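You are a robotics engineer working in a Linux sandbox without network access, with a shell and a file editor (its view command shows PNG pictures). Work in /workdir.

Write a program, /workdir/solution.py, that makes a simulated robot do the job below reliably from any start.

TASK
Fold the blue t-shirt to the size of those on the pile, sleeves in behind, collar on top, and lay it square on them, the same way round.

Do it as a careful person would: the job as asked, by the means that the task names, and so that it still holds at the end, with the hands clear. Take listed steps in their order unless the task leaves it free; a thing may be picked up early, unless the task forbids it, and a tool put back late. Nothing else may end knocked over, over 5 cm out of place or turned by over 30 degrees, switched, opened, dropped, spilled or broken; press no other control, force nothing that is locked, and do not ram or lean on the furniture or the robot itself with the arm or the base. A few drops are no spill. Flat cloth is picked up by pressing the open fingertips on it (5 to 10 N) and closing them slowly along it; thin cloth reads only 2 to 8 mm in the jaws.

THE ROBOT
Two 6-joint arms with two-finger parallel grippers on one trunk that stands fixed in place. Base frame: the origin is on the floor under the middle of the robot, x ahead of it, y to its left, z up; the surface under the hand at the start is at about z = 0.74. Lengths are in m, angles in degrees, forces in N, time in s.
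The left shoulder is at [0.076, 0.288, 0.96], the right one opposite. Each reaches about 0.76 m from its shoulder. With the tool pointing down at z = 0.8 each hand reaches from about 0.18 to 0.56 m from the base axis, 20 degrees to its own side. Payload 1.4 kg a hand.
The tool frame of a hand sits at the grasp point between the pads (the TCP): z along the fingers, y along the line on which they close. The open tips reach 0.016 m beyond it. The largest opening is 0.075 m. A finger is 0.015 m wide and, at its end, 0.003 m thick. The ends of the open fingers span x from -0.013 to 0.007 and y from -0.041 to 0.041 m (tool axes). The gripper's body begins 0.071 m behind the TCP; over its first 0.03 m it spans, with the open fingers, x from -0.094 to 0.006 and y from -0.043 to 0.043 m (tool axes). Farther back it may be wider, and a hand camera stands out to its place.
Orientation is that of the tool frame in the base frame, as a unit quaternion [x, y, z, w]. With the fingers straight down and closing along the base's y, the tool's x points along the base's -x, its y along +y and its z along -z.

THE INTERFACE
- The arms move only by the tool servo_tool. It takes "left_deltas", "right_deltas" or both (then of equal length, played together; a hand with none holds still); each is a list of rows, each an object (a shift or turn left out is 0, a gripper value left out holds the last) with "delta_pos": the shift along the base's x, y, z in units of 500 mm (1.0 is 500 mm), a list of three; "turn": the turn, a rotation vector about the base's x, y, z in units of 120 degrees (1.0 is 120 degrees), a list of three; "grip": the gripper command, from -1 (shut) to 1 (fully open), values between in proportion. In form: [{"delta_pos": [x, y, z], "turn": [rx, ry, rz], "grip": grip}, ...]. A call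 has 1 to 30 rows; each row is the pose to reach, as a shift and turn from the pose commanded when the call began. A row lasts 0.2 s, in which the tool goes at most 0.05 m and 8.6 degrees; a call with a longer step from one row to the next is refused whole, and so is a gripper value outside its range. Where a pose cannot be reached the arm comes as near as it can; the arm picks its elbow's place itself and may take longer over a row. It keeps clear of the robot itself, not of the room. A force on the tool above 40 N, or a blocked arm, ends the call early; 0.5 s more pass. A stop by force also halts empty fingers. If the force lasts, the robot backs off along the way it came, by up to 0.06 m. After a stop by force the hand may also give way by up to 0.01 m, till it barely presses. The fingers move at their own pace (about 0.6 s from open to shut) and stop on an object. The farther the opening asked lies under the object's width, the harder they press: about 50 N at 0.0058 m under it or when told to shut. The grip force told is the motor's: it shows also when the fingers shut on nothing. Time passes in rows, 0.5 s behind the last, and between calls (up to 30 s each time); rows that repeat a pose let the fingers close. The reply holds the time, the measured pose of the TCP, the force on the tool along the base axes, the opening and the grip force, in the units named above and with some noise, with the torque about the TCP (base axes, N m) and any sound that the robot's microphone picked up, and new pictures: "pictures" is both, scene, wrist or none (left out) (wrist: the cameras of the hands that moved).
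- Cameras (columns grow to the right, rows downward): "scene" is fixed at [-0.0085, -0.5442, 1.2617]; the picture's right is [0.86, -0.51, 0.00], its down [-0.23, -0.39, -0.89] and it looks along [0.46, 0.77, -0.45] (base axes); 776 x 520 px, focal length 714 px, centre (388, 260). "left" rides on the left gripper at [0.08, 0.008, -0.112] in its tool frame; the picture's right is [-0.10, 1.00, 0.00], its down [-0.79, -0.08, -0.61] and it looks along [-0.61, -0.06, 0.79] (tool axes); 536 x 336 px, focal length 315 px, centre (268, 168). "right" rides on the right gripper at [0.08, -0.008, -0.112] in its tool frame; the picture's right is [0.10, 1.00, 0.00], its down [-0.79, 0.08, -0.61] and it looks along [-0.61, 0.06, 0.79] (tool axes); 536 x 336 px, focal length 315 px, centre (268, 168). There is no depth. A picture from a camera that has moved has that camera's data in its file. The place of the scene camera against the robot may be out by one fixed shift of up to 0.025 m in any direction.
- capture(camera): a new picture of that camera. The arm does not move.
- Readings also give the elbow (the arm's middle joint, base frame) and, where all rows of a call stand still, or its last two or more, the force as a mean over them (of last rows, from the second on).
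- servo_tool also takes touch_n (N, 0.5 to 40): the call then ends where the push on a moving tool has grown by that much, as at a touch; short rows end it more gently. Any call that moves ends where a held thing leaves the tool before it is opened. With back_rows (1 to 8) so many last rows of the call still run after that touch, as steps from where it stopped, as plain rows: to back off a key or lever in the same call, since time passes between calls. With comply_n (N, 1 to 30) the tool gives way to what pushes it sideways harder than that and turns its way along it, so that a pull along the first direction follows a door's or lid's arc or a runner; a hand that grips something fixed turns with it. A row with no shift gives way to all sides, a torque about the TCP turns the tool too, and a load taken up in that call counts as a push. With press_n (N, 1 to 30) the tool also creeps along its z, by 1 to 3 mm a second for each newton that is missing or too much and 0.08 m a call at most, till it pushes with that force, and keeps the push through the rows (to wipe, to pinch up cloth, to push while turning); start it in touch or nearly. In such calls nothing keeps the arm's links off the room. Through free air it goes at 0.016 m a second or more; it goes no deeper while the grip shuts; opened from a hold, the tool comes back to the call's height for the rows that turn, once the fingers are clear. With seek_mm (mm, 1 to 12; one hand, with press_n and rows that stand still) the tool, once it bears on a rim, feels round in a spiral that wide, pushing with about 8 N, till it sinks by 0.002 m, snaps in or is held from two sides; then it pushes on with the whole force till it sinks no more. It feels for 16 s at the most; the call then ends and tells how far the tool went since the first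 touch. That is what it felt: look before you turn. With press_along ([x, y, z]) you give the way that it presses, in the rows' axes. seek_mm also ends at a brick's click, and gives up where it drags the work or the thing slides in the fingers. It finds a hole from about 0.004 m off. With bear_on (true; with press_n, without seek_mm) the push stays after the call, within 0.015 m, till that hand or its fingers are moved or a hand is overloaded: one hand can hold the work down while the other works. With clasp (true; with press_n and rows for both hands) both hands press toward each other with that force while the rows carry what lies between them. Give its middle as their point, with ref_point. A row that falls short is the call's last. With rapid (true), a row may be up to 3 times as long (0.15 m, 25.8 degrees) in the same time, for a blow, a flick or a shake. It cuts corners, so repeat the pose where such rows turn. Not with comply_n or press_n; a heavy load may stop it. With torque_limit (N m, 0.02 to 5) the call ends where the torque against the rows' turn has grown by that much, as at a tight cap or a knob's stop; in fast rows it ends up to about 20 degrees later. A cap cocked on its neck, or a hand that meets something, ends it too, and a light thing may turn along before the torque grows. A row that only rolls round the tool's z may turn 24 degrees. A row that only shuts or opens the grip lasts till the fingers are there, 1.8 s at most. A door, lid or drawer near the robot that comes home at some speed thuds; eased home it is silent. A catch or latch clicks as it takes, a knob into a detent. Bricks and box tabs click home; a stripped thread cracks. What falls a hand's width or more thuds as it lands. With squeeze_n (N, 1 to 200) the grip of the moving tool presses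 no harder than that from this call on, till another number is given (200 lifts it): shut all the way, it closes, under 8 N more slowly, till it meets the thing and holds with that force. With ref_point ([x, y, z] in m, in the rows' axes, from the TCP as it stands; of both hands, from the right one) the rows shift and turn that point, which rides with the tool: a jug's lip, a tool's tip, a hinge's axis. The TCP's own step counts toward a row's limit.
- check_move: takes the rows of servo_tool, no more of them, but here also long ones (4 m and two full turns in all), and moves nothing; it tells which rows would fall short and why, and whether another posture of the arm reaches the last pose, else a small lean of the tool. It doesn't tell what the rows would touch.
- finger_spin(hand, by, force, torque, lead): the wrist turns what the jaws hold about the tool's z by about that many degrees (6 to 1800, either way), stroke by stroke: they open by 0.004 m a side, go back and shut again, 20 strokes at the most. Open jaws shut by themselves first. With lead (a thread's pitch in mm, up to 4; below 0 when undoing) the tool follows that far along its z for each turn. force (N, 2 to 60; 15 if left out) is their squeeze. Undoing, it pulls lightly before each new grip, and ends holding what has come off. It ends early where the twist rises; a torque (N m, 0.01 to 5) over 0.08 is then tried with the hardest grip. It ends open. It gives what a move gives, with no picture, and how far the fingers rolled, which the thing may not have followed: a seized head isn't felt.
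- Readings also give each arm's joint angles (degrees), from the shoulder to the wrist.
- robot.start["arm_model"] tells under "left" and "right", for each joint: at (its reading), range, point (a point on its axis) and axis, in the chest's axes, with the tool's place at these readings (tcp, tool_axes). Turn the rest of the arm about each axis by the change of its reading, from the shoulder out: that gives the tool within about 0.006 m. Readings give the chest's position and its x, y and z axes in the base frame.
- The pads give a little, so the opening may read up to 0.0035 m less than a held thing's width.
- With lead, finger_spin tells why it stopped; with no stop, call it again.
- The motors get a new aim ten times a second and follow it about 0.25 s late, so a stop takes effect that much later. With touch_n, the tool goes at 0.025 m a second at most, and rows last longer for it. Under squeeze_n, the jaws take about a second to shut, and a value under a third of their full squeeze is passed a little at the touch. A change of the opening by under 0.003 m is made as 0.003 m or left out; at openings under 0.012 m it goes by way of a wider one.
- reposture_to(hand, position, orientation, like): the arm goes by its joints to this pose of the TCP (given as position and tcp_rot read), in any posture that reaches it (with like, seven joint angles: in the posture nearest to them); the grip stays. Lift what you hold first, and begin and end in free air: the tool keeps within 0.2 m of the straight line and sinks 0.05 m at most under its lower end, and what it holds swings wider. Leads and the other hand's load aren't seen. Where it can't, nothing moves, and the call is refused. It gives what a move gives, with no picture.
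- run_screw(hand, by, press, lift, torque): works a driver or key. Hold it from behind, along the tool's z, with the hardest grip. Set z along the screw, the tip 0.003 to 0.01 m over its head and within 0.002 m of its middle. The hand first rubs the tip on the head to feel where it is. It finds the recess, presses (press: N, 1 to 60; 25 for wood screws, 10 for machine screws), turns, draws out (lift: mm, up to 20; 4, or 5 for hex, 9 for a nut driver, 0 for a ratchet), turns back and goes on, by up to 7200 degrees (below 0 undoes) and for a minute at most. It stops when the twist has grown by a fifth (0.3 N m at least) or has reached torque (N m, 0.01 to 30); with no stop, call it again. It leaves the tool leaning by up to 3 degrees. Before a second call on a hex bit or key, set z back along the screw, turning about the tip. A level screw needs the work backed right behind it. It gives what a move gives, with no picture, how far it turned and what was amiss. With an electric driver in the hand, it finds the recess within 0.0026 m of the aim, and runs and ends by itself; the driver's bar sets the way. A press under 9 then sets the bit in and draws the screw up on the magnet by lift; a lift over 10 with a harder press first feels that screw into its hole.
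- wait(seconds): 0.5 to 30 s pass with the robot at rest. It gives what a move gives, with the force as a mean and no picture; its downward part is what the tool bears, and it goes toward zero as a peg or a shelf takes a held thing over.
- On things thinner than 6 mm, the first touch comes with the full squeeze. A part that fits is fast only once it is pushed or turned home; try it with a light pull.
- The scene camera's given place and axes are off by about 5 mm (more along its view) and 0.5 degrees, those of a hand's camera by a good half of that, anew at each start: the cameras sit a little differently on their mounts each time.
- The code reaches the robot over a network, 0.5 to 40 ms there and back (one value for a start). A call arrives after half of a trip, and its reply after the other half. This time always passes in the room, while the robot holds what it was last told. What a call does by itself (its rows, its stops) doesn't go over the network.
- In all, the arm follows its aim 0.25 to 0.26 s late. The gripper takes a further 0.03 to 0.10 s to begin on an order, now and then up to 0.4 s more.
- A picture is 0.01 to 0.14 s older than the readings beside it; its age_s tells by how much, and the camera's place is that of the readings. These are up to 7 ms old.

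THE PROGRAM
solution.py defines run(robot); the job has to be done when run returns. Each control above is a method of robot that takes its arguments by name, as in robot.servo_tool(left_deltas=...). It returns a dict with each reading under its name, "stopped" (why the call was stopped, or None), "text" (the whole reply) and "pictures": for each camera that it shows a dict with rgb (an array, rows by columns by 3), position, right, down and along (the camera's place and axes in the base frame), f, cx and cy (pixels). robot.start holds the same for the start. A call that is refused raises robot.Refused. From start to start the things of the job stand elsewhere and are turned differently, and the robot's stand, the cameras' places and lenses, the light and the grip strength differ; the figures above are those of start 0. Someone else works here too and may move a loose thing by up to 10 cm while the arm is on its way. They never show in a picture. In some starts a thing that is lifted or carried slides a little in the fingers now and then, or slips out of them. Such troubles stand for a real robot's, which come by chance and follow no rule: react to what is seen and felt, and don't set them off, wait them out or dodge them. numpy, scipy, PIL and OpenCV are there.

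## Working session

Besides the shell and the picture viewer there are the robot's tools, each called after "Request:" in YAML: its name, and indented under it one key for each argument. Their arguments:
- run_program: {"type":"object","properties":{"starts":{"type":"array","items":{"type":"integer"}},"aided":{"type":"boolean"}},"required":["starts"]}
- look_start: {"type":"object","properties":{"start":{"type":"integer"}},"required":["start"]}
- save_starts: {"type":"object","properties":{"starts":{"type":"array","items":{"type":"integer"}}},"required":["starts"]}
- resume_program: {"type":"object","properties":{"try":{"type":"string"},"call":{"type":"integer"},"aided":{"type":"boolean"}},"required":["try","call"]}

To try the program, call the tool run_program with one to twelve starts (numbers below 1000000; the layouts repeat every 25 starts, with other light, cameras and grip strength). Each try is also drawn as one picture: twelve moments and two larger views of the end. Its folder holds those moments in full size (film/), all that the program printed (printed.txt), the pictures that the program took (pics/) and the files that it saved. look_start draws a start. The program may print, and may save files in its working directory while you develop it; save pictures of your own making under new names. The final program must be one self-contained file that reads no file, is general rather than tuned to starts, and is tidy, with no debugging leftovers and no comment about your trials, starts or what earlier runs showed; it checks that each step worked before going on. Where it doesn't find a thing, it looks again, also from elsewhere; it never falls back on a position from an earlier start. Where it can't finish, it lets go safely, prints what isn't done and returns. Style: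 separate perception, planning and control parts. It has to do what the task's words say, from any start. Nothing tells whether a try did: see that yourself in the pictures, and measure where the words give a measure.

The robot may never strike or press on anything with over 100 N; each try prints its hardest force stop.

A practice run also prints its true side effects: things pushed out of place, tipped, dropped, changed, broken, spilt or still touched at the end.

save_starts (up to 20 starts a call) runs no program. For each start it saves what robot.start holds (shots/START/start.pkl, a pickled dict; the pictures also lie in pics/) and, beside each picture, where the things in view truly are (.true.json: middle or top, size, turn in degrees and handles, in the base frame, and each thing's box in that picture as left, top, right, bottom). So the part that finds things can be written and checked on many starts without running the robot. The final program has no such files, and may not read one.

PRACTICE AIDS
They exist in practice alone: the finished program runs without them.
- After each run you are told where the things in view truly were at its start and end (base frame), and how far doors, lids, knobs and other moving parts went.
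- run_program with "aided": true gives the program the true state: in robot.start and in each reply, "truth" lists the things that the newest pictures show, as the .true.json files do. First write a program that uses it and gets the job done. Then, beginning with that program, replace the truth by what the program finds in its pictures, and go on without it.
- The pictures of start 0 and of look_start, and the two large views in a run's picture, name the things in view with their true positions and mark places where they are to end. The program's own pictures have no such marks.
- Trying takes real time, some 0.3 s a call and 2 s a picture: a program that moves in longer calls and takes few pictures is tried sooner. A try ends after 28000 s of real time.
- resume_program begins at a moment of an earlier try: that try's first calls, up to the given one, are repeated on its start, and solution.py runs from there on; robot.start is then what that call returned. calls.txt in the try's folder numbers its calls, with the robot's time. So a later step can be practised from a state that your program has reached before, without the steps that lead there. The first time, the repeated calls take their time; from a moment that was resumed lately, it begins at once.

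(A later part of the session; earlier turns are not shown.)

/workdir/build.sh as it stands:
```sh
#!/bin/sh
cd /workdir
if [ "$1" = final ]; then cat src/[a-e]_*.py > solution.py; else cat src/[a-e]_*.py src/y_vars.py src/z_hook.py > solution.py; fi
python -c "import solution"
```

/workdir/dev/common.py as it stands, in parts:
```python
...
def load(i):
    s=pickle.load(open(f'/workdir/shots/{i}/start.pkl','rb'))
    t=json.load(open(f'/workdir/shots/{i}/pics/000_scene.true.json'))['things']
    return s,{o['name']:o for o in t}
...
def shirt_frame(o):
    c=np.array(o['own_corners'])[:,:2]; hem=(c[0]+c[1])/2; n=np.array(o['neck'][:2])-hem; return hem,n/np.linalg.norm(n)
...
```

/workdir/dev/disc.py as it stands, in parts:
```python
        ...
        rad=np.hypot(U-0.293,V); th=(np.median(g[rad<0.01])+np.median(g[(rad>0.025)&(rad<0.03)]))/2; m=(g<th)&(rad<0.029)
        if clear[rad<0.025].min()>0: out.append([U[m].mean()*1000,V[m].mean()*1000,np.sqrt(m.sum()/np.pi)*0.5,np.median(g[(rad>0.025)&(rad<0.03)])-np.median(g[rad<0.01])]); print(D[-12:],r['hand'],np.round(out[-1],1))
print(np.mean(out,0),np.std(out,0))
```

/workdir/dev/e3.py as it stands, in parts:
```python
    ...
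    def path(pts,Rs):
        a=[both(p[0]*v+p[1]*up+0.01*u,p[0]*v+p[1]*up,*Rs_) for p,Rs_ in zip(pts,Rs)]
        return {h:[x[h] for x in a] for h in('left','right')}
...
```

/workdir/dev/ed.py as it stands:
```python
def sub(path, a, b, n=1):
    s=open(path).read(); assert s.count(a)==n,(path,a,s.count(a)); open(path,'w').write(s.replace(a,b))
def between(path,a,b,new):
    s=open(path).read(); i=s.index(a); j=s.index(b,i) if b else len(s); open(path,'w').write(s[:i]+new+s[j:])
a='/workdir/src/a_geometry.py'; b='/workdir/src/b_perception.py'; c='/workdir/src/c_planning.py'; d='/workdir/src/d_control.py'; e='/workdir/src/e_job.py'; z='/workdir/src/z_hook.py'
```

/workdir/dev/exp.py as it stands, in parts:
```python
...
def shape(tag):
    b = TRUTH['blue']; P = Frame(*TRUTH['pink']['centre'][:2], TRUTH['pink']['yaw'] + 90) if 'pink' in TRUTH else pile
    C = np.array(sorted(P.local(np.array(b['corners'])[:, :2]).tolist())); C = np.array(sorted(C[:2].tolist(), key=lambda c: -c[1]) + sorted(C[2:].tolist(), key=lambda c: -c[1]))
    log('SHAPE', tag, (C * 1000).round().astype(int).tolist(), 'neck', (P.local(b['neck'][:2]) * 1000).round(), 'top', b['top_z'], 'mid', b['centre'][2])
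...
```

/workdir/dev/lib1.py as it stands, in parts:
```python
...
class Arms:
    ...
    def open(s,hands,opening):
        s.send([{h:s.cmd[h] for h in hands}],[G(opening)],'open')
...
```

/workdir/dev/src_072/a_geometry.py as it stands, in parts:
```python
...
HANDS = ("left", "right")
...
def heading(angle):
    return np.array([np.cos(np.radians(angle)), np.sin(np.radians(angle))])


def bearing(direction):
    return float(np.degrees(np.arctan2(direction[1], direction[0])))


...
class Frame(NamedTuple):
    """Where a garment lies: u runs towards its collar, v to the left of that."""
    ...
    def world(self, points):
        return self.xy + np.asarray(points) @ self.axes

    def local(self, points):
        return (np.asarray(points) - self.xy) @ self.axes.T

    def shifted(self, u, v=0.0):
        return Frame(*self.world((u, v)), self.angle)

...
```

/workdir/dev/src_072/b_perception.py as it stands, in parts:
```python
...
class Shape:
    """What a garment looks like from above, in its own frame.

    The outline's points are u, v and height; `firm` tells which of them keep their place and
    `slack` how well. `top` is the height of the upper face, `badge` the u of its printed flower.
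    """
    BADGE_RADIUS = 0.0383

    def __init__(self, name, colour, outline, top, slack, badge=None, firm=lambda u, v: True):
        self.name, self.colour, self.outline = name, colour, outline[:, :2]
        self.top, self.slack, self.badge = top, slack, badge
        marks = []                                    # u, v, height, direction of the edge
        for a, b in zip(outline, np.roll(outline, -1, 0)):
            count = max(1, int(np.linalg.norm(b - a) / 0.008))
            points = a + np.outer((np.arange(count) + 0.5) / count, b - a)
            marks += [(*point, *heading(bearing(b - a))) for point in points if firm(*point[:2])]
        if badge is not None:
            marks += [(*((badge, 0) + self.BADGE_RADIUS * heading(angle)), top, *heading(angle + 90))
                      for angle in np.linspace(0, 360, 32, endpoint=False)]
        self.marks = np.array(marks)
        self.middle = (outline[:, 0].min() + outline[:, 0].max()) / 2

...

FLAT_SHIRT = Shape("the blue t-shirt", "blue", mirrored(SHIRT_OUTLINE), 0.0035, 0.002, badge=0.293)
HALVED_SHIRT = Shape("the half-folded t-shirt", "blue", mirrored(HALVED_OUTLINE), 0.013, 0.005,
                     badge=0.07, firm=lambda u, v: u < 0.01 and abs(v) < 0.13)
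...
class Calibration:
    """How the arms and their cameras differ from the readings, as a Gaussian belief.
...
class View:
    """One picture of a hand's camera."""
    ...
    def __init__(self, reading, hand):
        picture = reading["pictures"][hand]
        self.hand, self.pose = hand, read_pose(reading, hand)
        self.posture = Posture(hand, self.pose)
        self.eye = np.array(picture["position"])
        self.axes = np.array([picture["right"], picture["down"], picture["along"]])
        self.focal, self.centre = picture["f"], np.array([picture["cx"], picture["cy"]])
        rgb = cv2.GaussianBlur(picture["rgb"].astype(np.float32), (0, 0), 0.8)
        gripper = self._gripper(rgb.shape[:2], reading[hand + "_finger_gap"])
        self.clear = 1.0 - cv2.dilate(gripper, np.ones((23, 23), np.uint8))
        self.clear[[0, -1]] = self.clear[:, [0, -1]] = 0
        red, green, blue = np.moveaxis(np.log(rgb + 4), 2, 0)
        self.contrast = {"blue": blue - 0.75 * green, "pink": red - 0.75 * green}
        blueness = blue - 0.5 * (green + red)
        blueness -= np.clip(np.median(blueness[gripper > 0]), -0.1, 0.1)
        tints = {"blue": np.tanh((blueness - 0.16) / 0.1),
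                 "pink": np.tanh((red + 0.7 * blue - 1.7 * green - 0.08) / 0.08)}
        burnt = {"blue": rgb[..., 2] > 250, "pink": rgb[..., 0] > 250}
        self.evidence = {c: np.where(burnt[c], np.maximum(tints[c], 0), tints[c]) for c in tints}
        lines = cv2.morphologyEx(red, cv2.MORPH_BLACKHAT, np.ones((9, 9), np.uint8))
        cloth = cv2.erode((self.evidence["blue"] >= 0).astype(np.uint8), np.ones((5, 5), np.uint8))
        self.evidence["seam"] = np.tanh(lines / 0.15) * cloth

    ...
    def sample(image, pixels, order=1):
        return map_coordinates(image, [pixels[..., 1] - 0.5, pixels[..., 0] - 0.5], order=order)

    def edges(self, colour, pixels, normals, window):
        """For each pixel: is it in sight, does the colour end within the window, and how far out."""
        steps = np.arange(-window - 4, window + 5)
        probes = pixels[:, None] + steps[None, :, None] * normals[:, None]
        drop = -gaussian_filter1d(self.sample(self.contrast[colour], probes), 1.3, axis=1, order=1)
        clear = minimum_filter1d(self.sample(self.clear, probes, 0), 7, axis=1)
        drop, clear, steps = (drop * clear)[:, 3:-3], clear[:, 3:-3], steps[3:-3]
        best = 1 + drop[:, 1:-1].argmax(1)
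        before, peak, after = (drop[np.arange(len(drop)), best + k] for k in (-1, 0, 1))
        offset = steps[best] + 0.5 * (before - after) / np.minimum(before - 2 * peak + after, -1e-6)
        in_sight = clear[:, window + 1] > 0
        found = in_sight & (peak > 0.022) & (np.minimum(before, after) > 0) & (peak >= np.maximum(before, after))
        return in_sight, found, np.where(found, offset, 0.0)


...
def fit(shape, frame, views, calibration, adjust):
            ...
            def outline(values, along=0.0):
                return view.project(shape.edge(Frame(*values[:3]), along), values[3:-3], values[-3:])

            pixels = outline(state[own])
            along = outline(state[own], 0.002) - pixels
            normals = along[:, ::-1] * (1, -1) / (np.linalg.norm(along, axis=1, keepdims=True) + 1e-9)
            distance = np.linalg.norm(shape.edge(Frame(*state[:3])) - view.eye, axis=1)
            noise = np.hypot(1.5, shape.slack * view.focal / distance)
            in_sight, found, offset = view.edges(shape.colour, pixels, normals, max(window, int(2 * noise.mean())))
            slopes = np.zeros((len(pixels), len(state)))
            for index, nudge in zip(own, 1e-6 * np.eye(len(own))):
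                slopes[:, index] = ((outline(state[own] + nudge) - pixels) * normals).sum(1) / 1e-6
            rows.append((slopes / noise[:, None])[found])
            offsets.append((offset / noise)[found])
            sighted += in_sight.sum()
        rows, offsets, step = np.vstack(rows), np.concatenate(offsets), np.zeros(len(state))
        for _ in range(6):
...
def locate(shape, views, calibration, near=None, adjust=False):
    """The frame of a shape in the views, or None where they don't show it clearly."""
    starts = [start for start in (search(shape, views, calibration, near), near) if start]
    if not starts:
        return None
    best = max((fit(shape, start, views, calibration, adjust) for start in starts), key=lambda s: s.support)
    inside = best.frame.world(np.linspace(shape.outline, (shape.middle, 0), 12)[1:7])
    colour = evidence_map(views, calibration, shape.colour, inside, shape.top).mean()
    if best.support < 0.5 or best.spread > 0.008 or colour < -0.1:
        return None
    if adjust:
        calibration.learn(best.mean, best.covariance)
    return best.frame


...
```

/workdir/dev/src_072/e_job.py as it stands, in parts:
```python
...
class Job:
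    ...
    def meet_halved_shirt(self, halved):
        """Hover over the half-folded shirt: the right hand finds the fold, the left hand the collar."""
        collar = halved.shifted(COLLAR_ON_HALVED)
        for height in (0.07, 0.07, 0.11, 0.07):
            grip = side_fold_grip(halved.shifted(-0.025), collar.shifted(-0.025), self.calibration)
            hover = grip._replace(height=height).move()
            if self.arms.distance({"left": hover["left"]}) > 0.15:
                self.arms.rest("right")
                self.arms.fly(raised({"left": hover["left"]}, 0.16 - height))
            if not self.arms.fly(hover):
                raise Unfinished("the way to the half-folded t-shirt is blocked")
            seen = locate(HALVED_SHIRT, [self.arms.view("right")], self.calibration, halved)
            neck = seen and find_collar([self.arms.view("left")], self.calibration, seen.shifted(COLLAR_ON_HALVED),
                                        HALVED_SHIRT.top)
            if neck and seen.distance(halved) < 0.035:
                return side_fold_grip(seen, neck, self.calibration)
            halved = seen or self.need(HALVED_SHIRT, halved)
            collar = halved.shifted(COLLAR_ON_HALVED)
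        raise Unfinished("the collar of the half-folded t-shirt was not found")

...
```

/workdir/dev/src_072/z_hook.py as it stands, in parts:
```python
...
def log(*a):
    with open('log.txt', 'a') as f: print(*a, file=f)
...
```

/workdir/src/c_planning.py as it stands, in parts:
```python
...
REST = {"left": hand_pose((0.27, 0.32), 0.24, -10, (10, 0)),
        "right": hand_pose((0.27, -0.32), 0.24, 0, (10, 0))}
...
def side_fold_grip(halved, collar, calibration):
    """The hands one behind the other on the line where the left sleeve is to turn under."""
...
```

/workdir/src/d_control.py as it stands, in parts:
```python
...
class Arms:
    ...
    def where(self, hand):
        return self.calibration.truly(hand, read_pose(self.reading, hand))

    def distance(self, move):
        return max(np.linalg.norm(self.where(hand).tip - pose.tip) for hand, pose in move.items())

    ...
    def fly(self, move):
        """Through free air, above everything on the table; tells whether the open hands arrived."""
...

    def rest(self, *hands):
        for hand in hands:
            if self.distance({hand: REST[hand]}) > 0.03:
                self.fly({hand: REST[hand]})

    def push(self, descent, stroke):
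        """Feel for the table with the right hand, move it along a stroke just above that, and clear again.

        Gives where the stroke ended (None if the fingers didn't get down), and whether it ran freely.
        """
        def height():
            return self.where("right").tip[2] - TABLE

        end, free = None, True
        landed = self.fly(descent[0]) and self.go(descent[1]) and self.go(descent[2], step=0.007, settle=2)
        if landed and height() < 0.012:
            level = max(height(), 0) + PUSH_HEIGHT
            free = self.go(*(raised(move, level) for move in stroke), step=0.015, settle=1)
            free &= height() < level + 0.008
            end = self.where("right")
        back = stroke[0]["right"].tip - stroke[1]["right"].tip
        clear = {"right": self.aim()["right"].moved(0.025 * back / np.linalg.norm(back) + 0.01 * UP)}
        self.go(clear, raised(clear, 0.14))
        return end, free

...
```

```bash
cd /workdir; sed -i "s/ids,f=re.findall(r'LOC the blue t-shirt \\\\\[(\[\\\\d, \]+)\\\\\] ok \\\\((\[-\\\\d. \]+)\\\\)',L)\[-2\]/ids=','.join(a for a,b in re.findall(r'LOC the blue t-shirt \\\\[([\\\\d, ]+)\\\\] ok \\\\(([-\\\\d. ]+)\\\\)',L))/; s/if clear\[rad<0.025\].min()>0/if clear[rad<0.02].mean()>0.8/" dev/disc.py; sed -n 5p dev/disc.py; python dev/disc.py | tail -22
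```

```text
    ids=','.join(a for a,b in re.findall(r'LOC the blue t-shirt \[([\d, ]+)\] ok \(([-\d. ]+)\)',L)); last=R[int(re.findall(r'LOC the half-folded t-shirt \[(\d+)\]',L)[0])]
072_start328 left [293.8   0.6  20.8   0.9]
072_start328 right [292.3  -2.1  20.8   0.8]
072_start328 right [292.7   0.2  21.    0.8]
072_start328 right [291.7   3.1  20.9   0.6]
072_start329 left [293.1   1.4  20.5   0.9]
072_start329 right [293.9  -3.   20.6   0.9]
072_start332 right [290.   -3.   20.5   0.9]
072_start334 right [294.4  -5.2  20.4   0.9]
072_start338 left [293.4   2.7  21.    1. ]
072_start338 right [293.9  -0.4  21.    1. ]
072_start339 left [292.8   5.8  19.9   0.9]
072_start339 right [294.   -0.8  20.4   0.9]
072_start340 left [291.   -3.1  20.9   0.8]
072_start340 right [290.9  -4.6  20.4   0.8]
072_start341 right [292.3  -4.9  19.9   0.8]
072_start348 left [290.9  -1.1  20.5   0.9]
072_start348 right [290.6  -5.1  20.2   0.9]
072_start349 left [290.5   6.2  20.5   0.9]
067_start218 right [288.3  -4.5  20.4   0.6]
043_start214 left [296.9   0.3  20.9   0.7]
043_start214 right [297.1  -4.6  20.2   0.7]
[292.3  -1.1  20.5   0.8] [2.1 3.3 0.3 0.1]
```

```bash
cd /workdir; cp -r src dev/src_080; cat > dev/ev.py <<'E'
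"""ev.py srcdir: replay the locates of the flat and halved shirt on recorded views"""
import sys,os,re,glob; sys.path.insert(0,'/workdir/dev'); from common import *
S=sys.argv[1]; exec(''.join(open(S+'/'+f).read() for f in sorted(os.listdir(S)) if f[0] in 'abc'))
np.set_printoptions(suppress=True,precision=1,linewidth=200)
_fit=fit; FITS=[]
def fit(*a): g=_fit(*a); FITS.append(g); return g
def loc(*a):
    FITS.clear(); f=locate(*a); g=max(FITS,key=lambda s:s.support); return f,g
A=[];B=[];C=[]
for D in [d for a in sys.argv[2:] for d in sorted(glob.glob(f'/workdir/runs/{a}*'))]:
    R=pickle.load(open(D+'/rec.pkl','rb')); L=open(D+'/log.txt').read(); c=Calibration(); t=''
    V=lambda ids:[View(R[int(i)]['reading'],R[int(i)]['hand']) for i in ids.split(',')]
    near=None
    for ids,f in re.findall(r'LOC the blue t-shirt \[([\d, ]+)\] \w+ \(([-\d. ]+)\)',L):
        f,g=loc(FLAT_SHIRT,V(ids),c,near or Frame(*map(float,f.split())),True); near=f; t+=' %.2f'%g.support+('' if f else 'X')
    o,n=shirt_frame(R[0]['truth']['blue']); T=Frame(*o,bearing(n)); e=[*(T.local(g.frame.world((.22,0)))*1000-(220,0)),g.frame.angle-T.angle]; A.append(e); t+=' %s |'%np.array(e)
    near=Frame(0.404,np.clip(0,R[2]['truth'].get('pink',{'centre':[0,-.4]})['centre'][1]+0.31,R[2]['truth'].get('pink',{'centre':[0,-.4]})['centre'][1]+0.485)-0.019,50)
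    for i in re.findall(r'LOC the half-folded t-shirt \[(\d+)\]',L):
        r=R[int(i)]; c=Calibration(); c.mean,c.covariance=r['mean'],r['cov']; f,g=loc(HALVED_SHIRT,V(i),c,near); near=f or near
        n=g.frame.local(r['truth']['blue']['neck'][:2])*1000; t+=' %s%.2f %.1f %s'%('' if f else 'X',g.support,g.spread*1000,n.round()); (C if 'meet_halved_shirt' in r['by'][-1] else B).append(n)
    print(D[-12:],t)
for X in (A,B,C): print(np.mean(X,0),np.std(X,0))
E
python - <<'E'
exec(open('/workdir/dev/ed.py').read())
sub(b,"    BADGE_RADIUS = 0.0383\n","    BADGE_RADIUS, HEART_RADIUS = 0.0383, 0.0205      # the flower, and its dark heart\n")
between(b,"        if badge is not None:\n            marks +=","        self.middle =",'''        rim = len(marks)
        if badge is not None:
            marks += [(*((badge, 0) + self.HEART_RADIUS * heading(angle)), top, *heading(angle + 90))
                      for angle in np.linspace(0, 360, 32, endpoint=False)]
        self.marks, self.printed = np.array(marks), np.arange(len(marks)) >= rim
''')
sub(b,'"pink": red - 0.75 * green}\n        blueness','"pink": red - 0.75 * green, "print": 0.5 * green}\n        blueness')
sub(b,'''    def edges(self, colour, pixels, normals, window):
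        """For each pixel: is it in sight, does the colour end within the window, and how far out."""''','''    def edges(self, shape, pixels, normals, window):
        """For each mark of a shape: is it in sight, is there an edge within the window, and how far out."""''')
sub(b,'''        drop = -gaussian_filter1d(self.sample(self.contrast[colour], probes), 1.3, axis=1, order=1)
''','''        profiles = [self.sample(self.contrast[cue], probes) for cue in ("print", shape.colour)]
        drop = -gaussian_filter1d(np.where(shape.printed[:, None], *profiles), 1.3, axis=1, order=1)
''')
sub(b,"view.edges(shape.colour, pixels","view.edges(shape, pixels")
sub(b,"best.spread > 0.008 or","best.spread > 0.006 + shape.slack or")
E
(python dev/ev.py dev/src_080 072 067 043_start214 043_start200 > /tmp/old.txt &  python dev/ev.py src 072 067 043_start214 043_start200 > /tmp/new.txt; wait); cat /tmp/old.txt /tmp/new.txt
```

```text
072_start325  0.99 0.96 0.96 [-3.7  0.  -0.4] | 1.00 5.7 [216.   2.] 0.91 6.0 [220.  -6.]
072_start326  0.99 0.98 0.98 [-3.9  0.4 -0. ] | 1.00 5.7 [216.   6.] 0.93 6.1 [213.   1.]
072_start328  0.97 0.99 0.98 [-3.4 -0.3  1. ] | 1.00 5.6 [217.   2.] 0.87 7.3 [216.  -3.]
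072_start329  1.00 0.97 0.97 [-0.9 -1.1 -0.4] | 1.00 5.7 [213.   5.] 0.91 6.3 [214.  -7.]
072_start332  0.99 0.94 0.98 [-4.3 -0.5 -0.4] | 0.98 5.9 [214.   4.] 0.96 6.3 [223.  -6.]
072_start334  0.98 0.96 0.98 [-1.3 -1.7 -0.4] | 0.91 6.3 [212.  15.] X0.80 9.0 [226.  -7.] 0.98 6.2 [212.  13.] 0.78 7.9 [226.  -5.]
072_start338  0.99 0.98 0.98 [-1.2  2.3 -0.9] | 1.00 5.9 [211.   4.] 0.89 6.9 [217.  -6.]
072_start339  0.99 0.95 0.98 [-2.2  3.7 -0.2] | 1.00 5.7 [212.   2.] 0.93 6.0 [213.  -2.]
072_start340  0.99 0.98 0.98 [-3.8 -1.8 -1.2] | 1.00 5.9 [216.  -1.] 0.89 6.8 [217.  -2.]
072_start341  1.00 0.97 0.98 [-2.4  0.1 -0.7] | 1.00 5.6 [212.   8.] 0.91 6.3 [215.  -9.]
072_start348  0.99 0.97 0.98 [-3.8 -2.2 -0.5] | 1.00 5.8 [215.   3.] 0.91 6.7 [220.  -8.]
072_start349  0.98 0.96 0.99 [-5.2  2.5  0.1] | 1.00 5.9 [216.  -0.] 0.93 6.6 [220.  -5.]
067_start202  0.97 0.96 0.98 [-2.9 -0.9  0.6] | 1.00 5.7 [214.   3.] 0.89 6.6 [221.  -5.]
067_start205  0.99 0.97 0.96 [-2.9  4.1 -0.4] | 1.00 5.8 [212.   4.] 0.82 7.6 [212.   4.]
067_start206  0.99 0.97 0.98 [-2.1 -0.1  0.3] | 1.00 5.7 [213.   6.] 0.87 6.8 [215.  -2.]
067_start208  0.98 0.96 0.96 [-1.9  1.7 -0.3] | 1.00 5.7 [213.   6.] 0.89 6.7 [216.  -3.]
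067_start210  0.99 0.96 0.98 [-3.6 -0.2 -1.2] | 1.00 5.9 [213.  10.] 0.89 6.6 [219.   1.]
067_start211  0.99 0.97 0.98 [-5.6 -1.4 -0.2] | 1.00 5.9 [213.  13.] 0.93 6.6 [220.  -7.]
067_start212  0.99 0.96 0.98 [-1.4 -3.9 -0.2] | 1.00 5.8 [214.   8.] 0.98 6.0 [222.  -1.]
067_start217  0.99 0.97 0.99 [-2.9 -1.1 -1.1] | 1.00 5.9 [211.  14.] 0.93 6.5 [220.  -5.]
067_start218  0.99 0.98 0.88 [-7.  -1.7 -0.1] | X0.47 8.5 [237. -26.] 0.60 4.5 [220.  24.] 0.62 7.1 [216.   2.]
067_start219  0.99 0.98 0.98 [-3.  -2.3 -0.9] | 0.98 6.3 [213.  11.] 0.93 6.1 [221.  -2.]
067_start221  0.99 0.97 0.99 [-5.9  2.3 -0.5] | 0.89 6.0 [217.   1.] 0.87 7.1 [218.  -1.]
067_start223  1.00 0.96 0.97 [-4.1 -0.9 -0.8] | 1.00 5.8 [215.   4.] 0.95 6.2 [223.  -3.]
043_start214  0.99 0.97 0.98 [ 1.8 -1.4  0.3] | X0.40 12.9 [217. -25.] 0.60 4.8 [214. -22.] 0.64 6.8 [211. -22.]
043_start200  0.98 0.96 0.98 [-1.   0.5 -0.2] | 0.98 6.3 [212.   8.] 0.67 7.0 [209. -24.] 0.58 7.8 [208. -24.]
[-3.  -0.1 -0.3] [1.8 1.9 0.5]
[214.8   3.6] [ 4.7 10.9]
[217.6  -5.6] [4.6 6.9]
072_start325  0.98 0.95 0.95 [-4.3  0.  -0.4] | 1.00 5.6 [216.   3.] 0.92 6.0 [221.  -5.]
072_start326  0.99 0.98 0.89 [-4.4  0.4  0. ] | 1.00 5.6 [216.   6.] 0.93 6.1 [214.   1.]
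072_start328  0.98 0.99 0.96 [-3.7 -0.2  1. ] | 1.00 5.5 [217.   2.] 0.87 7.4 [217.  -1.]
072_start329  0.99 0.97 0.94 [-1.7 -1.1 -0.4] | 1.00 5.5 [214.   5.] 0.89 6.7 [216.  -3.]
072_start332  0.98 0.95 0.98 [-5.3 -0.4 -0.4] | 0.98 5.7 [214.   4.] 0.96 6.0 [223.  -6.]
072_start334  0.98 0.96 0.93 [-1.8 -1.6 -0.3] | 0.91 6.1 [212.  15.] 0.84 9.4 [227.  -3.] 0.98 6.0 [212.  13.] 0.93 7.4 [228.  -1.]
072_start338  0.99 0.97 0.95 [-2.6  2.2 -0.9] | 1.00 5.6 [211.   3.] 0.92 6.5 [219.  -1.]
072_start339  1.00 0.96 0.91 [-3.2  3.8 -0.2] | 1.00 5.6 [212.   3.] 0.96 5.9 [214.  -1.]
072_start340  0.98 0.98 0.98 [-4.3 -1.8 -1.2] | 1.00 5.4 [216.  -0.] 0.90 6.9 [219.   2.]
072_start341  1.00 0.97 0.93 [-3.1  0.2 -0.6] | 1.00 5.5 [212.   9.] 0.92 6.2 [215.  -8.]
072_start348  1.00 0.97 0.95 [-4.6 -2.2 -0.4] | 1.00 5.6 [215.   2.] 0.92 6.3 [221.  -6.]
072_start349  0.98 0.97 0.99 [-5.6  2.5  0. ] | 1.00 5.5 [216.   1.] 0.94 6.4 [220.  -4.]
067_start202  0.97 0.96 0.94 [-3.6 -0.9  0.7] | 1.00 5.5 [214.   3.] 0.92 6.5 [222.  -3.]
067_start205  0.99 0.98 0.92 [-3.6  4.1 -0.4] | 1.00 5.6 [212.   3.] 0.85 7.5 [213.   6.]
067_start206  0.99 0.96 0.99 [-3.1 -0.1  0.3] | 1.00 5.5 [213.   6.] 0.88 6.7 [216.  -1.]
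067_start208  0.98 0.97 0.92 [-2.3  1.7 -0.3] | 1.00 5.5 [213.   6.] 0.89 6.9 [218.   0.]
067_start210  0.99 0.96 0.92 [-4.4 -0.2 -1.2] | 1.00 5.8 [213.  10.] 0.92 6.4 [220.   2.]
067_start211  0.99 0.98 0.95 [-5.9 -1.4 -0.2] | 1.00 5.7 [213.  14.] 0.94 6.3 [220.  -6.]
067_start212  0.99 0.96 0.88 [-2.1 -3.8 -0.1] | 1.00 5.6 [214.   8.] 1.00 6.1 [223.   2.]
067_start217  0.99 0.97 0.93 [-3.8 -1.1 -1.1] | 1.00 5.8 [211.  15.] 0.94 6.2 [221.  -2.]
067_start218  0.99 0.97 0.95 [-7.3 -1.9 -0.3] | 1.00 5.4 [222.   2.] 1.00 3.7 [221.   5.] 0.93 6.9 [217.   1.]
067_start219  0.99 0.97 0.93 [-3.7 -2.2 -0.9] | 0.98 6.2 [213.  12.] 0.92 6.1 [222.  -0.]
067_start221  0.99 0.97 0.92 [-6.4  2.5 -0.4] | 1.00 5.5 [217.   1.] 0.87 7.1 [218.  -1.]
067_start223  1.00 0.97 0.97 [-4.7 -0.9 -0.8] | 1.00 5.7 [215.   4.] 0.98 6.2 [224.  -1.]
043_start214  0.99 0.96 0.96 [ 1.5 -1.3  0.3] | 1.00 5.6 [211.   4.] 1.00 3.6 [213.  -2.] 0.94 6.7 [214.   4.]
043_start200  0.98 0.95 0.92 [-1.8  0.6 -0.2] | 0.98 6.1 [212.   8.] 0.84 7.8 [220.  -7.] 0.94 8.0 [222.  -2.]
[-3.7 -0.1 -0.3] [1.8 1.9 0.5]
[214.1   5.6] [2.6 4.5]
[219.4  -1.5] [3.8 3.3]
```

```bash
cd /workdir; python - <<'E'
exec(open('/workdir/dev/ed.py').read())
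sub(b,"badge=0.293","badge=0.295")
between(d,"    def rest(self, *hands):","    def push(",'''    def rest(self, *hands):
        """Take hands out of the way; where the other arm blocks one, that arm goes first."""
        for hand in hands:
            if self.distance({hand: REST[hand]}) > 0.03 and not self.fly({hand: REST[hand]}):
                for each in sorted(HANDS, key=hand.__eq__):
                    self.fly({each: REST[each]})

''')
sub(e,"side_fold_grip(halved.shifted(-0.025), collar.shifted(-0.025), self.calibration)","side_fold_grip(halved.shifted(-0.03), collar.shifted(-0.025), self.calibration)")
E
python dev/ev.py src 072_start32 067_start218 | tail -8; ./build.sh; python dev/fake.py 0 3 4 9 13 15 16 2>&1 | grep -v lean
```

```text
072_start325  0.99 0.97 0.98 [-5.2  0.2 -0.3] | 1.00 5.6 [216.   3.] 0.92 6.0 [221.  -5.]
072_start326  0.99 0.98 0.89 [-7.5  0.7  0.3] | 1.00 5.6 [216.   6.] 0.93 6.1 [214.   1.]
072_start328  0.98 0.99 0.95 [-5.8 -0.8  0.9] | 1.00 5.5 [217.   2.] 0.87 7.4 [217.  -1.]
072_start329  1.00 0.98 0.92 [-3.4 -1.3 -0.5] | 1.00 5.5 [214.   5.] 0.89 6.7 [216.  -3.]
067_start218  0.99 0.98 0.94 [-9.4 -2.  -0.4] | 1.00 5.4 [222.   2.] 1.00 3.7 [221.   5.] 0.93 6.9 [217.   1.]
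[-6.3 -0.6 -0. ] [2.  1.  0.6]
[217.5   3.8] [2.9 1.5]
[216.9  -1.3] [2.3 2.4]
/workdir/dev/fake.py:21: RuntimeWarning: invalid value encountered in arccos
Done: the t-shirt lies folded on the pile.
0 63 calls [ 0.327 -0.485  1.   ] [ 0.42  0.   50.  ] [ 0.33  -0.144 15.   ]
Done: the t-shirt lies folded on the pile.
3 62 calls [ 0.377 -0.335  1.   ] [ 0.42  0.   50.  ] [ 0.33  -0.144 15.   ]
Done: the t-shirt lies folded on the pile.
4 62 calls [ 0.327 -0.435  1.   ] [ 0.42  0.   50.  ] [ 0.33  -0.144 15.   ]
Done: the t-shirt lies folded on the pile.
9 62 calls [ 0.377 -0.335  1.   ] [ 0.42  0.   50.  ] [ 0.33  -0.144 15.   ]
Done: the t-shirt lies folded on the pile.
13 62 calls [ 0.427 -0.385  1.   ] [ 0.42  0.   50.  ] [ 0.33  -0.144 15.   ]
Done: the t-shirt lies folded on the pile.
15 63 calls [ 0.327 -0.535  1.   ] [ 0.42 -0.05 50.  ] [ 0.33  -0.196 15.   ]
Done: the t-shirt lies folded on the pile.
16 62 calls [ 0.327 -0.335  1.   ] [ 0.42  0.   50.  ] [ 0.33  -0.144 15.   ]
```

Request:
run_program:
  starts: [1011,1012,1035,131,1034,20,15,214,218,349,223,334]
  aided: true

```text
start 1011: the program ran to its end; ended at 174 s after 81 calls; force stops 0; side effects: none; picture: runs/081_start1011/film.png
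truly, at the start (base frame, m): blue t-shirt middle [0.501, -0.017, 0.742], its own corners (two of the hem, then the upper outer ends) [[0.248, 0.114, 0.742], [0.296, -0.215, 0.742], [0.651, -0.25, 0.743], [0.578, 0.249, 0.743]], the middle of its top edge [0.702, 0.012, 0.742], 100% lying open; folded pink t-shirt middle [0.377, -0.435, 0.771], turned -89.0 degrees; folded cream t-shirt middle [0.387, -0.431, 0.75], turned -91.0 degrees; green salal leaf middle [0.247, 0.42, 0.753], turned -90.0 degrees; red oak leaf middle [0.332, 0.42, 0.753], turned -90.0 degrees; leaf rest middle [0.375, 0.42, 0.746], turned -90.0 degrees; yellow beech leaf middle [0.417, 0.42, 0.753], turned -90.0 degrees
truly, at the end (base frame, m): blue t-shirt middle [0.36, -0.43, 0.792], its own corners (two of the hem, then the upper outer ends) [[0.446, -0.412, 0.783], [0.458, -0.443, 0.783], [0.384, -0.37, 0.783], [0.377, -0.47, 0.791]], the middle of its top edge [0.477, -0.434, 0.784], 28% lying open; green salal leaf middle [0.247, 0.42, 0.753], turned -90.0 degrees; red oak leaf middle [0.332, 0.42, 0.753], turned -90.0 degrees; folded pink t-shirt middle [0.368, -0.436, 0.771], turned -89.0 degrees; leaf rest middle [0.375, 0.42, 0.746], turned -90.0 degrees; yellow beech leaf middle [0.417, 0.42, 0.753], turned -90.0 degrees; press lid middle [0.502, 0.42, 0.758], turned -90.0 degrees; press base middle [0.382, 0.63, 0.769], turned -90.0 degrees
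Done: the t-shirt lies folded on the pile.

start 1012: the program ran to its end; ended at 183 s after 82 calls; force stops 0; side effects: none; picture: runs/081_start1012/film.png
truly, at the start (base frame, m): blue t-shirt middle [0.417, -0.05, 0.742], its own corners (two of the hem, then the upper outer ends) [[0.173, 0.097, 0.742], [0.2, -0.235, 0.742], [0.552, -0.293, 0.743], [0.511, 0.21, 0.743]], the middle of its top edge [0.619, -0.034, 0.742], 100% lying open; folded pink t-shirt middle [0.327, -0.435, 0.771], turned -89.0 degrees; folded cream t-shirt middle [0.337, -0.431, 0.75], turned -91.0 degrees; leaf rest middle [0.325, 0.42, 0.746], turned -90.0 degrees; yellow beech leaf middle [0.367, 0.42, 0.753], turned -90.0 degrees; press lid middle [0.452, 0.42, 0.758], turned -90.0 degrees
truly, at the end (base frame, m): blue t-shirt middle [0.319, -0.432, 0.792], its own corners (two of the hem, then the upper outer ends) [[0.406, -0.405, 0.783], [0.404, -0.439, 0.783], [0.344, -0.372, 0.782], [0.347, -0.474, 0.791]], the middle of its top edge [0.436, -0.438, 0.783], 29% lying open; folded pink t-shirt middle [0.33, -0.436, 0.771], turned -89.0 degrees; folded cream t-shirt middle [0.34, -0.436, 0.75], turned -90.0 degrees
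Done: the t-shirt lies folded on the pile.

start 1035: the program ran to its end; ended at 177 s after 82 calls; force stops 0; side effects: none; picture: runs/081_start1035/film.png
truly, at the start (base frame, m): blue t-shirt middle [0.473, 0.036, 0.742], its own corners (two of the hem, then the upper outer ends) [[0.22, 0.167, 0.742], [0.268, -0.163, 0.742], [0.623, -0.197, 0.743], [0.55, 0.302, 0.743]], the middle of its top edge [0.674, 0.066, 0.742], 100% lying open; folded pink t-shirt middle [0.327, -0.385, 0.771], turned -89.0 degrees; folded cream t-shirt middle [0.337, -0.381, 0.75], turned -91.0 degrees; red oak leaf middle [0.282, 0.47, 0.753], turned -90.0 degrees; yellow beech leaf middle [0.367, 0.47, 0.753], turned -90.0 degrees; leaf rest middle [0.325, 0.47, 0.746], turned -90.0 degrees; green salal leaf middle [0.197, 0.47, 0.753], turned -90.0 degrees; press lid middle [0.452, 0.47, 0.758], turned -90.0 degrees
truly, at the end (base frame, m): blue t-shirt middle [0.325, -0.377, 0.792], its own corners (two of the hem, then the upper outer ends) [[0.406, -0.363, 0.783], [0.415, -0.378, 0.783], [0.36, -0.315, 0.783], [0.335, -0.424, 0.791]], the middle of its top edge [0.444, -0.379, 0.783], 28% lying open; folded pink t-shirt middle [0.333, -0.379, 0.771], turned -90.0 degrees; folded cream t-shirt middle [0.343, -0.38, 0.75], turned -90.0 degrees; red oak leaf middle [0.282, 0.47, 0.753], turned -90.0 degrees; green salal leaf middle [0.197, 0.47, 0.753], turned -90.0 degrees; leaf rest middle [0.325, 0.47, 0.746], turned -90.0 degrees; yellow beech leaf middle [0.367, 0.47, 0.753], turned -90.0 degrees; press lid middle [0.452, 0.47, 0.758], turned -90.0 degrees; wing nut middle [0.447, 0.635, 0.75], turned -90.0 degrees; press base middle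 [0.332, 0.68, 0.769], turned -90.0 degrees
Done: the t-shirt lies folded on the pile.

start 131: the program ran to its end; ended at 188 s after 82 calls; force stops 0; side effects: none; picture: runs/081_start131/film.png
truly, at the start (base frame, m): blue t-shirt middle [0.478, 0.039, 0.742], its own corners (two of the hem, then the upper outer ends) [[0.271, 0.236, 0.742], [0.226, -0.094, 0.742], [0.558, -0.226, 0.743], [0.626, 0.274, 0.743]], the middle of its top edge [0.679, 0.012, 0.742], 100% lying open; folded pink t-shirt middle [0.377, -0.385, 0.771], turned -89.0 degrees; folded cream t-shirt middle [0.387, -0.38, 0.75], turned -91.0 degrees; red oak leaf middle [0.332, 0.47, 0.753], turned -90.0 degrees; leaf rest middle [0.374, 0.47, 0.746], turned -90.0 degrees; yellow beech leaf middle [0.417, 0.47, 0.753], turned -90.0 degrees
truly, at the end (base frame, m): blue t-shirt middle [0.371, -0.377, 0.793], its own corners (two of the hem, then the upper outer ends) [[0.445, -0.367, 0.783], [0.449, -0.386, 0.785], [0.409, -0.317, 0.783], [0.38, -0.423, 0.791]], the middle of its top edge [0.493, -0.381, 0.779], 29% lying open; folded pink t-shirt middle [0.374, -0.384, 0.771], turned -90.0 degrees; folded cream t-shirt middle [0.385, -0.384, 0.75], turned -90.0 degrees
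Done: the t-shirt lies folded on the pile.

start 1034: the program ran to its end; ended at 181 s after 85 calls; force stops 0; side effects: none; picture: runs/081_start1034/film.png
truly, at the start (base frame, m): blue t-shirt middle [0.457, 0.112, 0.742], its own corners (two of the hem, then the upper outer ends) [[0.218, 0.268, 0.742], [0.233, -0.064, 0.742], [0.583, -0.134, 0.743], [0.56, 0.37, 0.743]], the middle of its top edge [0.66, 0.122, 0.742], 100% lying open; folded pink t-shirt middle [0.377, -0.335, 0.771], turned -89.0 degrees; folded cream t-shirt middle [0.387, -0.33, 0.75], turned -91.0 degrees; leaf rest middle [0.374, 0.52, 0.746], turned -90.0 degrees; yellow beech leaf middle [0.417, 0.52, 0.753], turned -90.0 degrees; press lid middle [0.502, 0.52, 0.758], turned -90.0 degrees
truly, at the end (base frame, m): blue t-shirt middle [0.369, -0.327, 0.792], its own corners (two of the hem, then the upper outer ends) [[0.465, -0.305, 0.783], [0.46, -0.327, 0.783], [0.405, -0.263, 0.783], [0.382, -0.374, 0.791]], the middle of its top edge [0.484, -0.335, 0.785], 28% lying open; folded pink t-shirt middle [0.38, -0.329, 0.771], turned -88.0 degrees; folded cream t-shirt middle [0.392, -0.328, 0.75], turned -89.0 degrees
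Done: the t-shirt lies folded on the pile.

start 20: the program ran to its end; ended at 178 s after 83 calls; force stops 0; side effects: none; picture: runs/081_start20/film.png
truly, at the start (base frame, m): blue t-shirt middle [0.415, -0.062, 0.742], its own corners (two of the hem, then the upper outer ends) [[0.182, 0.102, 0.742], [0.185, -0.231, 0.742], [0.532, -0.313, 0.743], [0.527, 0.192, 0.743]], the middle of its top edge [0.618, -0.06, 0.742], 100% lying open; folded pink t-shirt middle [0.327, -0.485, 0.771], turned -89.0 degrees; folded cream t-shirt middle [0.337, -0.481, 0.75], turned -91.0 degrees; red oak leaf middle [0.282, 0.37, 0.753], turned -90.0 degrees; yellow beech leaf middle [0.367, 0.37, 0.753], turned -90.0 degrees; leaf rest middle [0.325, 0.37, 0.746], turned -90.0 degrees; press lid middle [0.452, 0.37, 0.758], turned -90.0 degrees
truly, at the end (base frame, m): blue t-shirt middle [0.301, -0.485, 0.792], its own corners (two of the hem, then the upper outer ends) [[0.399, -0.464, 0.783], [0.375, -0.477, 0.783], [0.311, -0.427, 0.782], [0.308, -0.515, 0.791]], the middle of its top edge [0.42, -0.495, 0.783], 29% lying open; red oak leaf middle [0.282, 0.37, 0.753], turned -90.0 degrees; leaf rest middle [0.325, 0.37, 0.746], turned -90.0 degrees; yellow beech leaf middle [0.367, 0.37, 0.753], turned -90.0 degrees; folded pink t-shirt middle [0.316, -0.486, 0.771], turned -87.0 degrees; folded cream t-shirt middle [0.327, -0.486, 0.75], turned -90.0 degrees; press lid middle [0.452, 0.37, 0.758], turned -90.0 degrees; press base middle [0.332, 0.58, 0.769], turned -90.0 degrees; wing nut middle [0.447, 0.535, 0.75], turned -90.0 degrees
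Done: the t-shirt lies folded on the pile.

start 15: the program ran to its end; ended at 184 s after 83 calls; force stops 0; side effects: none; picture: runs/081_start15/film.png
truly, at the start (base frame, m): blue t-shirt middle [0.445, -0.135, 0.742], its own corners (two of the hem, then the upper outer ends) [[0.186, -0.016, 0.742], [0.25, -0.343, 0.742], [0.607, -0.36, 0.743], [0.508, 0.135, 0.743]], the middle of its top edge [0.644, -0.095, 0.742], 100% lying open; folded pink t-shirt middle [0.327, -0.535, 0.771], turned -89.0 degrees; folded cream t-shirt middle [0.337, -0.531, 0.75], turned -91.0 degrees; red oak leaf middle [0.282, 0.32, 0.753], turned -90.0 degrees; leaf rest middle [0.325, 0.32, 0.746], turned -90.0 degrees; yellow beech leaf middle [0.367, 0.32, 0.753], turned -90.0 degrees; green salal leaf middle [0.197, 0.32, 0.753], turned -90.0 degrees; press lid middle [0.452, 0.32, 0.758], turned -90.0 degrees
truly, at the end (base frame, m): blue t-shirt middle [0.318, -0.54, 0.792], its own corners (two of the hem, then the upper outer ends) [[0.406, -0.519, 0.783], [0.404, -0.552, 0.783], [0.346, -0.483, 0.783], [0.333, -0.582, 0.791]], the middle of its top edge [0.434, -0.549, 0.783], 28% lying open; red oak leaf middle [0.282, 0.32, 0.753], turned -90.0 degrees; green salal leaf middle [0.197, 0.32, 0.753], turned -90.0 degrees; leaf rest middle [0.325, 0.32, 0.746], turned -90.0 degrees; yellow beech leaf middle [0.367, 0.32, 0.753], turned -90.0 degrees; press lid middle [0.452, 0.32, 0.758], turned -90.0 degrees; folded pink t-shirt middle [0.329, -0.537, 0.771], turned -89.0 degrees; folded cream t-shirt middle [0.338, -0.539, 0.75], turned -91.0 degrees
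Done: the t-shirt lies folded on the pile.

start 214: the program ran to its end; ended at 179 s after 82 calls; force stops 0; side effects: none; picture: runs/081_start214/film.png
truly, at the start (base frame, m): blue t-shirt middle [0.524, 0.033, 0.742], its own corners (two of the hem, then the upper outer ends) [[0.298, 0.207, 0.742], [0.287, -0.126, 0.742], [0.63, -0.223, 0.743], [0.647, 0.281, 0.743]], the middle of its top edge [0.727, 0.026, 0.742], 100% lying open; folded pink t-shirt middle [0.427, -0.385, 0.771], turned -89.0 degrees; folded cream t-shirt middle [0.437, -0.381, 0.75], turned -91.0 degrees; red oak leaf middle [0.382, 0.47, 0.753], turned -90.0 degrees; green salal leaf middle [0.297, 0.47, 0.753], turned -90.0 degrees; leaf rest middle [0.425, 0.47, 0.746], turned -90.0 degrees; yellow beech leaf middle [0.467, 0.47, 0.753], turned -90.0 degrees; press lid middle [0.552, 0.47, 0.758], turned -90.0 degrees
truly, at the end (base frame, m): blue t-shirt middle [0.401, -0.379, 0.792], its own corners (two of the hem, then the upper outer ends) [[0.49, -0.357, 0.783], [0.485, -0.382, 0.783], [0.422, -0.322, 0.783], [0.413, -0.421, 0.791]], the middle of its top edge [0.519, -0.377, 0.788], 28% lying open; folded pink t-shirt middle [0.416, -0.379, 0.771], turned -88.0 degrees; green salal leaf middle [0.297, 0.47, 0.753], turned -90.0 degrees; folded cream t-shirt middle [0.429, -0.376, 0.75], turned -88.0 degrees; red oak leaf middle [0.382, 0.47, 0.753], turned -90.0 degrees; leaf rest middle [0.425, 0.47, 0.746], turned -90.0 degrees
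Done: the t-shirt lies folded on the pile.

start 218: the program ran to its end; ended at 177 s after 81 calls; force stops 0; side effects: none; picture: runs/081_start218/film.png
truly, at the start (base frame, m): blue t-shirt middle [0.444, -0.001, 0.742], its own corners (two of the hem, then the upper outer ends) [[0.187, 0.124, 0.742], [0.244, -0.204, 0.742], [0.6, -0.23, 0.743], [0.514, 0.267, 0.743]], the middle of its top edge [0.644, 0.034, 0.742], 100% lying open; folded pink t-shirt middle [0.377, -0.385, 0.771], turned -89.0 degrees; folded cream t-shirt middle [0.387, -0.38, 0.75], turned -91.0 degrees; green salal leaf middle [0.247, 0.47, 0.753], turned -90.0 degrees; leaf rest middle [0.374, 0.47, 0.746], turned -90.0 degrees; press lid middle [0.502, 0.47, 0.758], turned -90.0 degrees
truly, at the end (base frame, m): blue t-shirt middle [0.37, -0.381, 0.792], its own corners (two of the hem, then the upper outer ends) [[0.452, -0.367, 0.783], [0.454, -0.381, 0.783], [0.408, -0.321, 0.783], [0.382, -0.421, 0.791]], the middle of its top edge [0.489, -0.388, 0.782], 29% lying open; folded pink t-shirt middle [0.377, -0.384, 0.771], turned -89.0 degrees; folded cream t-shirt middle [0.389, -0.383, 0.75], turned -90.0 degrees
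Done: the t-shirt lies folded on the pile.

start 349: the program ran to its end; ended at 206 s after 83 calls; force stops 0; side effects: none; picture: runs/081_start349/film.png
truly, at the start (base frame, m): blue t-shirt middle [0.466, -0.068, 0.742], its own corners (two of the hem, then the upper outer ends) [[0.251, 0.12, 0.742], [0.22, -0.212, 0.742], [0.556, -0.329, 0.742], [0.604, 0.173, 0.743]], the middle of its top edge [0.668, -0.087, 0.742], 100% lying open; folded pink t-shirt middle [0.327, -0.485, 0.771], turned -89.0 degrees; folded cream t-shirt middle [0.337, -0.481, 0.75], turned -91.0 degrees; red oak leaf middle [0.282, 0.37, 0.753], turned -90.0 degrees; leaf rest middle [0.325, 0.37, 0.746], turned -90.0 degrees; yellow beech leaf middle [0.367, 0.37, 0.753], turned -90.0 degrees; press lid middle [0.452, 0.37, 0.758], turned -90.0 degrees
truly, at the end (base frame, m): blue t-shirt middle [0.323, -0.481, 0.793], its own corners (two of the hem, then the upper outer ends) [[0.395, -0.466, 0.783], [0.401, -0.484, 0.784], [0.35, -0.417, 0.783], [0.339, -0.516, 0.792]], the middle of its top edge [0.445, -0.488, 0.779], 28% lying open; red oak leaf middle [0.282, 0.37, 0.753], turned -90.0 degrees; green salal leaf middle [0.197, 0.37, 0.753], turned -90.0 degrees; leaf rest middle [0.325, 0.37, 0.746], turned -90.0 degrees; yellow beech leaf middle [0.367, 0.37, 0.753], turned -90.0 degrees; folded pink t-shirt middle [0.327, -0.487, 0.771], turned -89.0 degrees; press lid middle [0.452, 0.37, 0.758], turned -90.0 degrees; press base middle [0.332, 0.58, 0.769], turned -90.0 degrees; wing nut middle [0.447, 0.535, 0.75], turned -90.0 degrees
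Done: the t-shirt lies folded on the pile.

start 223: the program ran to its end; ended at 176 s after 81 calls; force stops 0; side effects: none; picture: runs/081_start223/film.png
truly, at the start (base frame, m): blue t-shirt middle [0.439, 0.028, 0.742], its own corners (two of the hem, then the upper outer ends) [[0.173, 0.131, 0.742], [0.256, -0.191, 0.742], [0.613, -0.188, 0.743], [0.487, 0.301, 0.743]], the middle of its top edge [0.635, 0.078, 0.742], 100% lying open; yellow beech leaf middle [0.367, 0.42, 0.753], turned -90.0 degrees; red oak leaf middle [0.282, 0.42, 0.753], turned -90.0 degrees; leaf rest middle [0.324, 0.42, 0.746], turned -90.0 degrees; press lid middle [0.452, 0.42, 0.758], turned -90.0 degrees; folded pink t-shirt middle [0.327, -0.435, 0.771], turned -89.0 degrees; folded cream t-shirt middle [0.337, -0.431, 0.75], turned -91.0 degrees
truly, at the end (base frame, m): blue t-shirt middle [0.316, -0.427, 0.793], its own corners (two of the hem, then the upper outer ends) [[0.404, -0.4, 0.783], [0.398, -0.432, 0.783], [0.344, -0.367, 0.783], [0.331, -0.467, 0.791]], the middle of its top edge [0.438, -0.431, 0.782], 29% lying open; red oak leaf middle [0.282, 0.42, 0.753], turned -90.0 degrees; folded pink t-shirt middle [0.326, -0.433, 0.771], turned -88.0 degrees; green salal leaf middle [0.197, 0.42, 0.753], turned -90.0 degrees; leaf rest middle [0.324, 0.42, 0.746], turned -90.0 degrees; yellow beech leaf middle [0.367, 0.42, 0.753], turned -90.0 degrees; press lid middle [0.452, 0.42, 0.758], turned -90.0 degrees; press base middle [0.332, 0.63, 0.769], turned -90.0 degrees; wing nut middle [0.447, 0.585, 0.75], turned -90.0 degrees
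Done: the t-shirt lies folded on the pile.

start 334: the program ran to its end; ended at 175 s after 84 calls; force stops 0; side effects: none; picture: runs/081_start334/film.png
truly, at the start (base frame, m): blue t-shirt middle [0.457, 0.112, 0.742], its own corners (two of the hem, then the upper outer ends) [[0.218, 0.268, 0.742], [0.233, -0.064, 0.742], [0.583, -0.134, 0.743], [0.56, 0.37, 0.743]], the middle of its top edge [0.66, 0.122, 0.742], 100% lying open; red oak leaf middle [0.332, 0.52, 0.753], turned -90.0 degrees; leaf rest middle [0.374, 0.52, 0.746], turned -90.0 degrees; yellow beech leaf middle [0.417, 0.52, 0.753], turned -90.0 degrees; green salal leaf middle [0.247, 0.52, 0.753], turned -90.0 degrees; press lid middle [0.502, 0.52, 0.758], turned -90.0 degrees; folded pink t-shirt middle [0.377, -0.335, 0.771], turned -89.0 degrees; folded cream t-shirt middle [0.387, -0.33, 0.75], turned -91.0 degrees
truly, at the end (base frame, m): blue t-shirt middle [0.367, -0.323, 0.793], its own corners (two of the hem, then the upper outer ends) [[0.457, -0.301, 0.783], [0.445, -0.323, 0.783], [0.387, -0.266, 0.782], [0.377, -0.366, 0.794]], the middle of its top edge [0.484, -0.33, 0.784], 28% lying open; folded pink t-shirt middle [0.375, -0.327, 0.771], turned -89.0 degrees; folded cream t-shirt middle [0.386, -0.326, 0.75], turned -90.0 degrees
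Done: the t-shirt lies folded on the pile.
```

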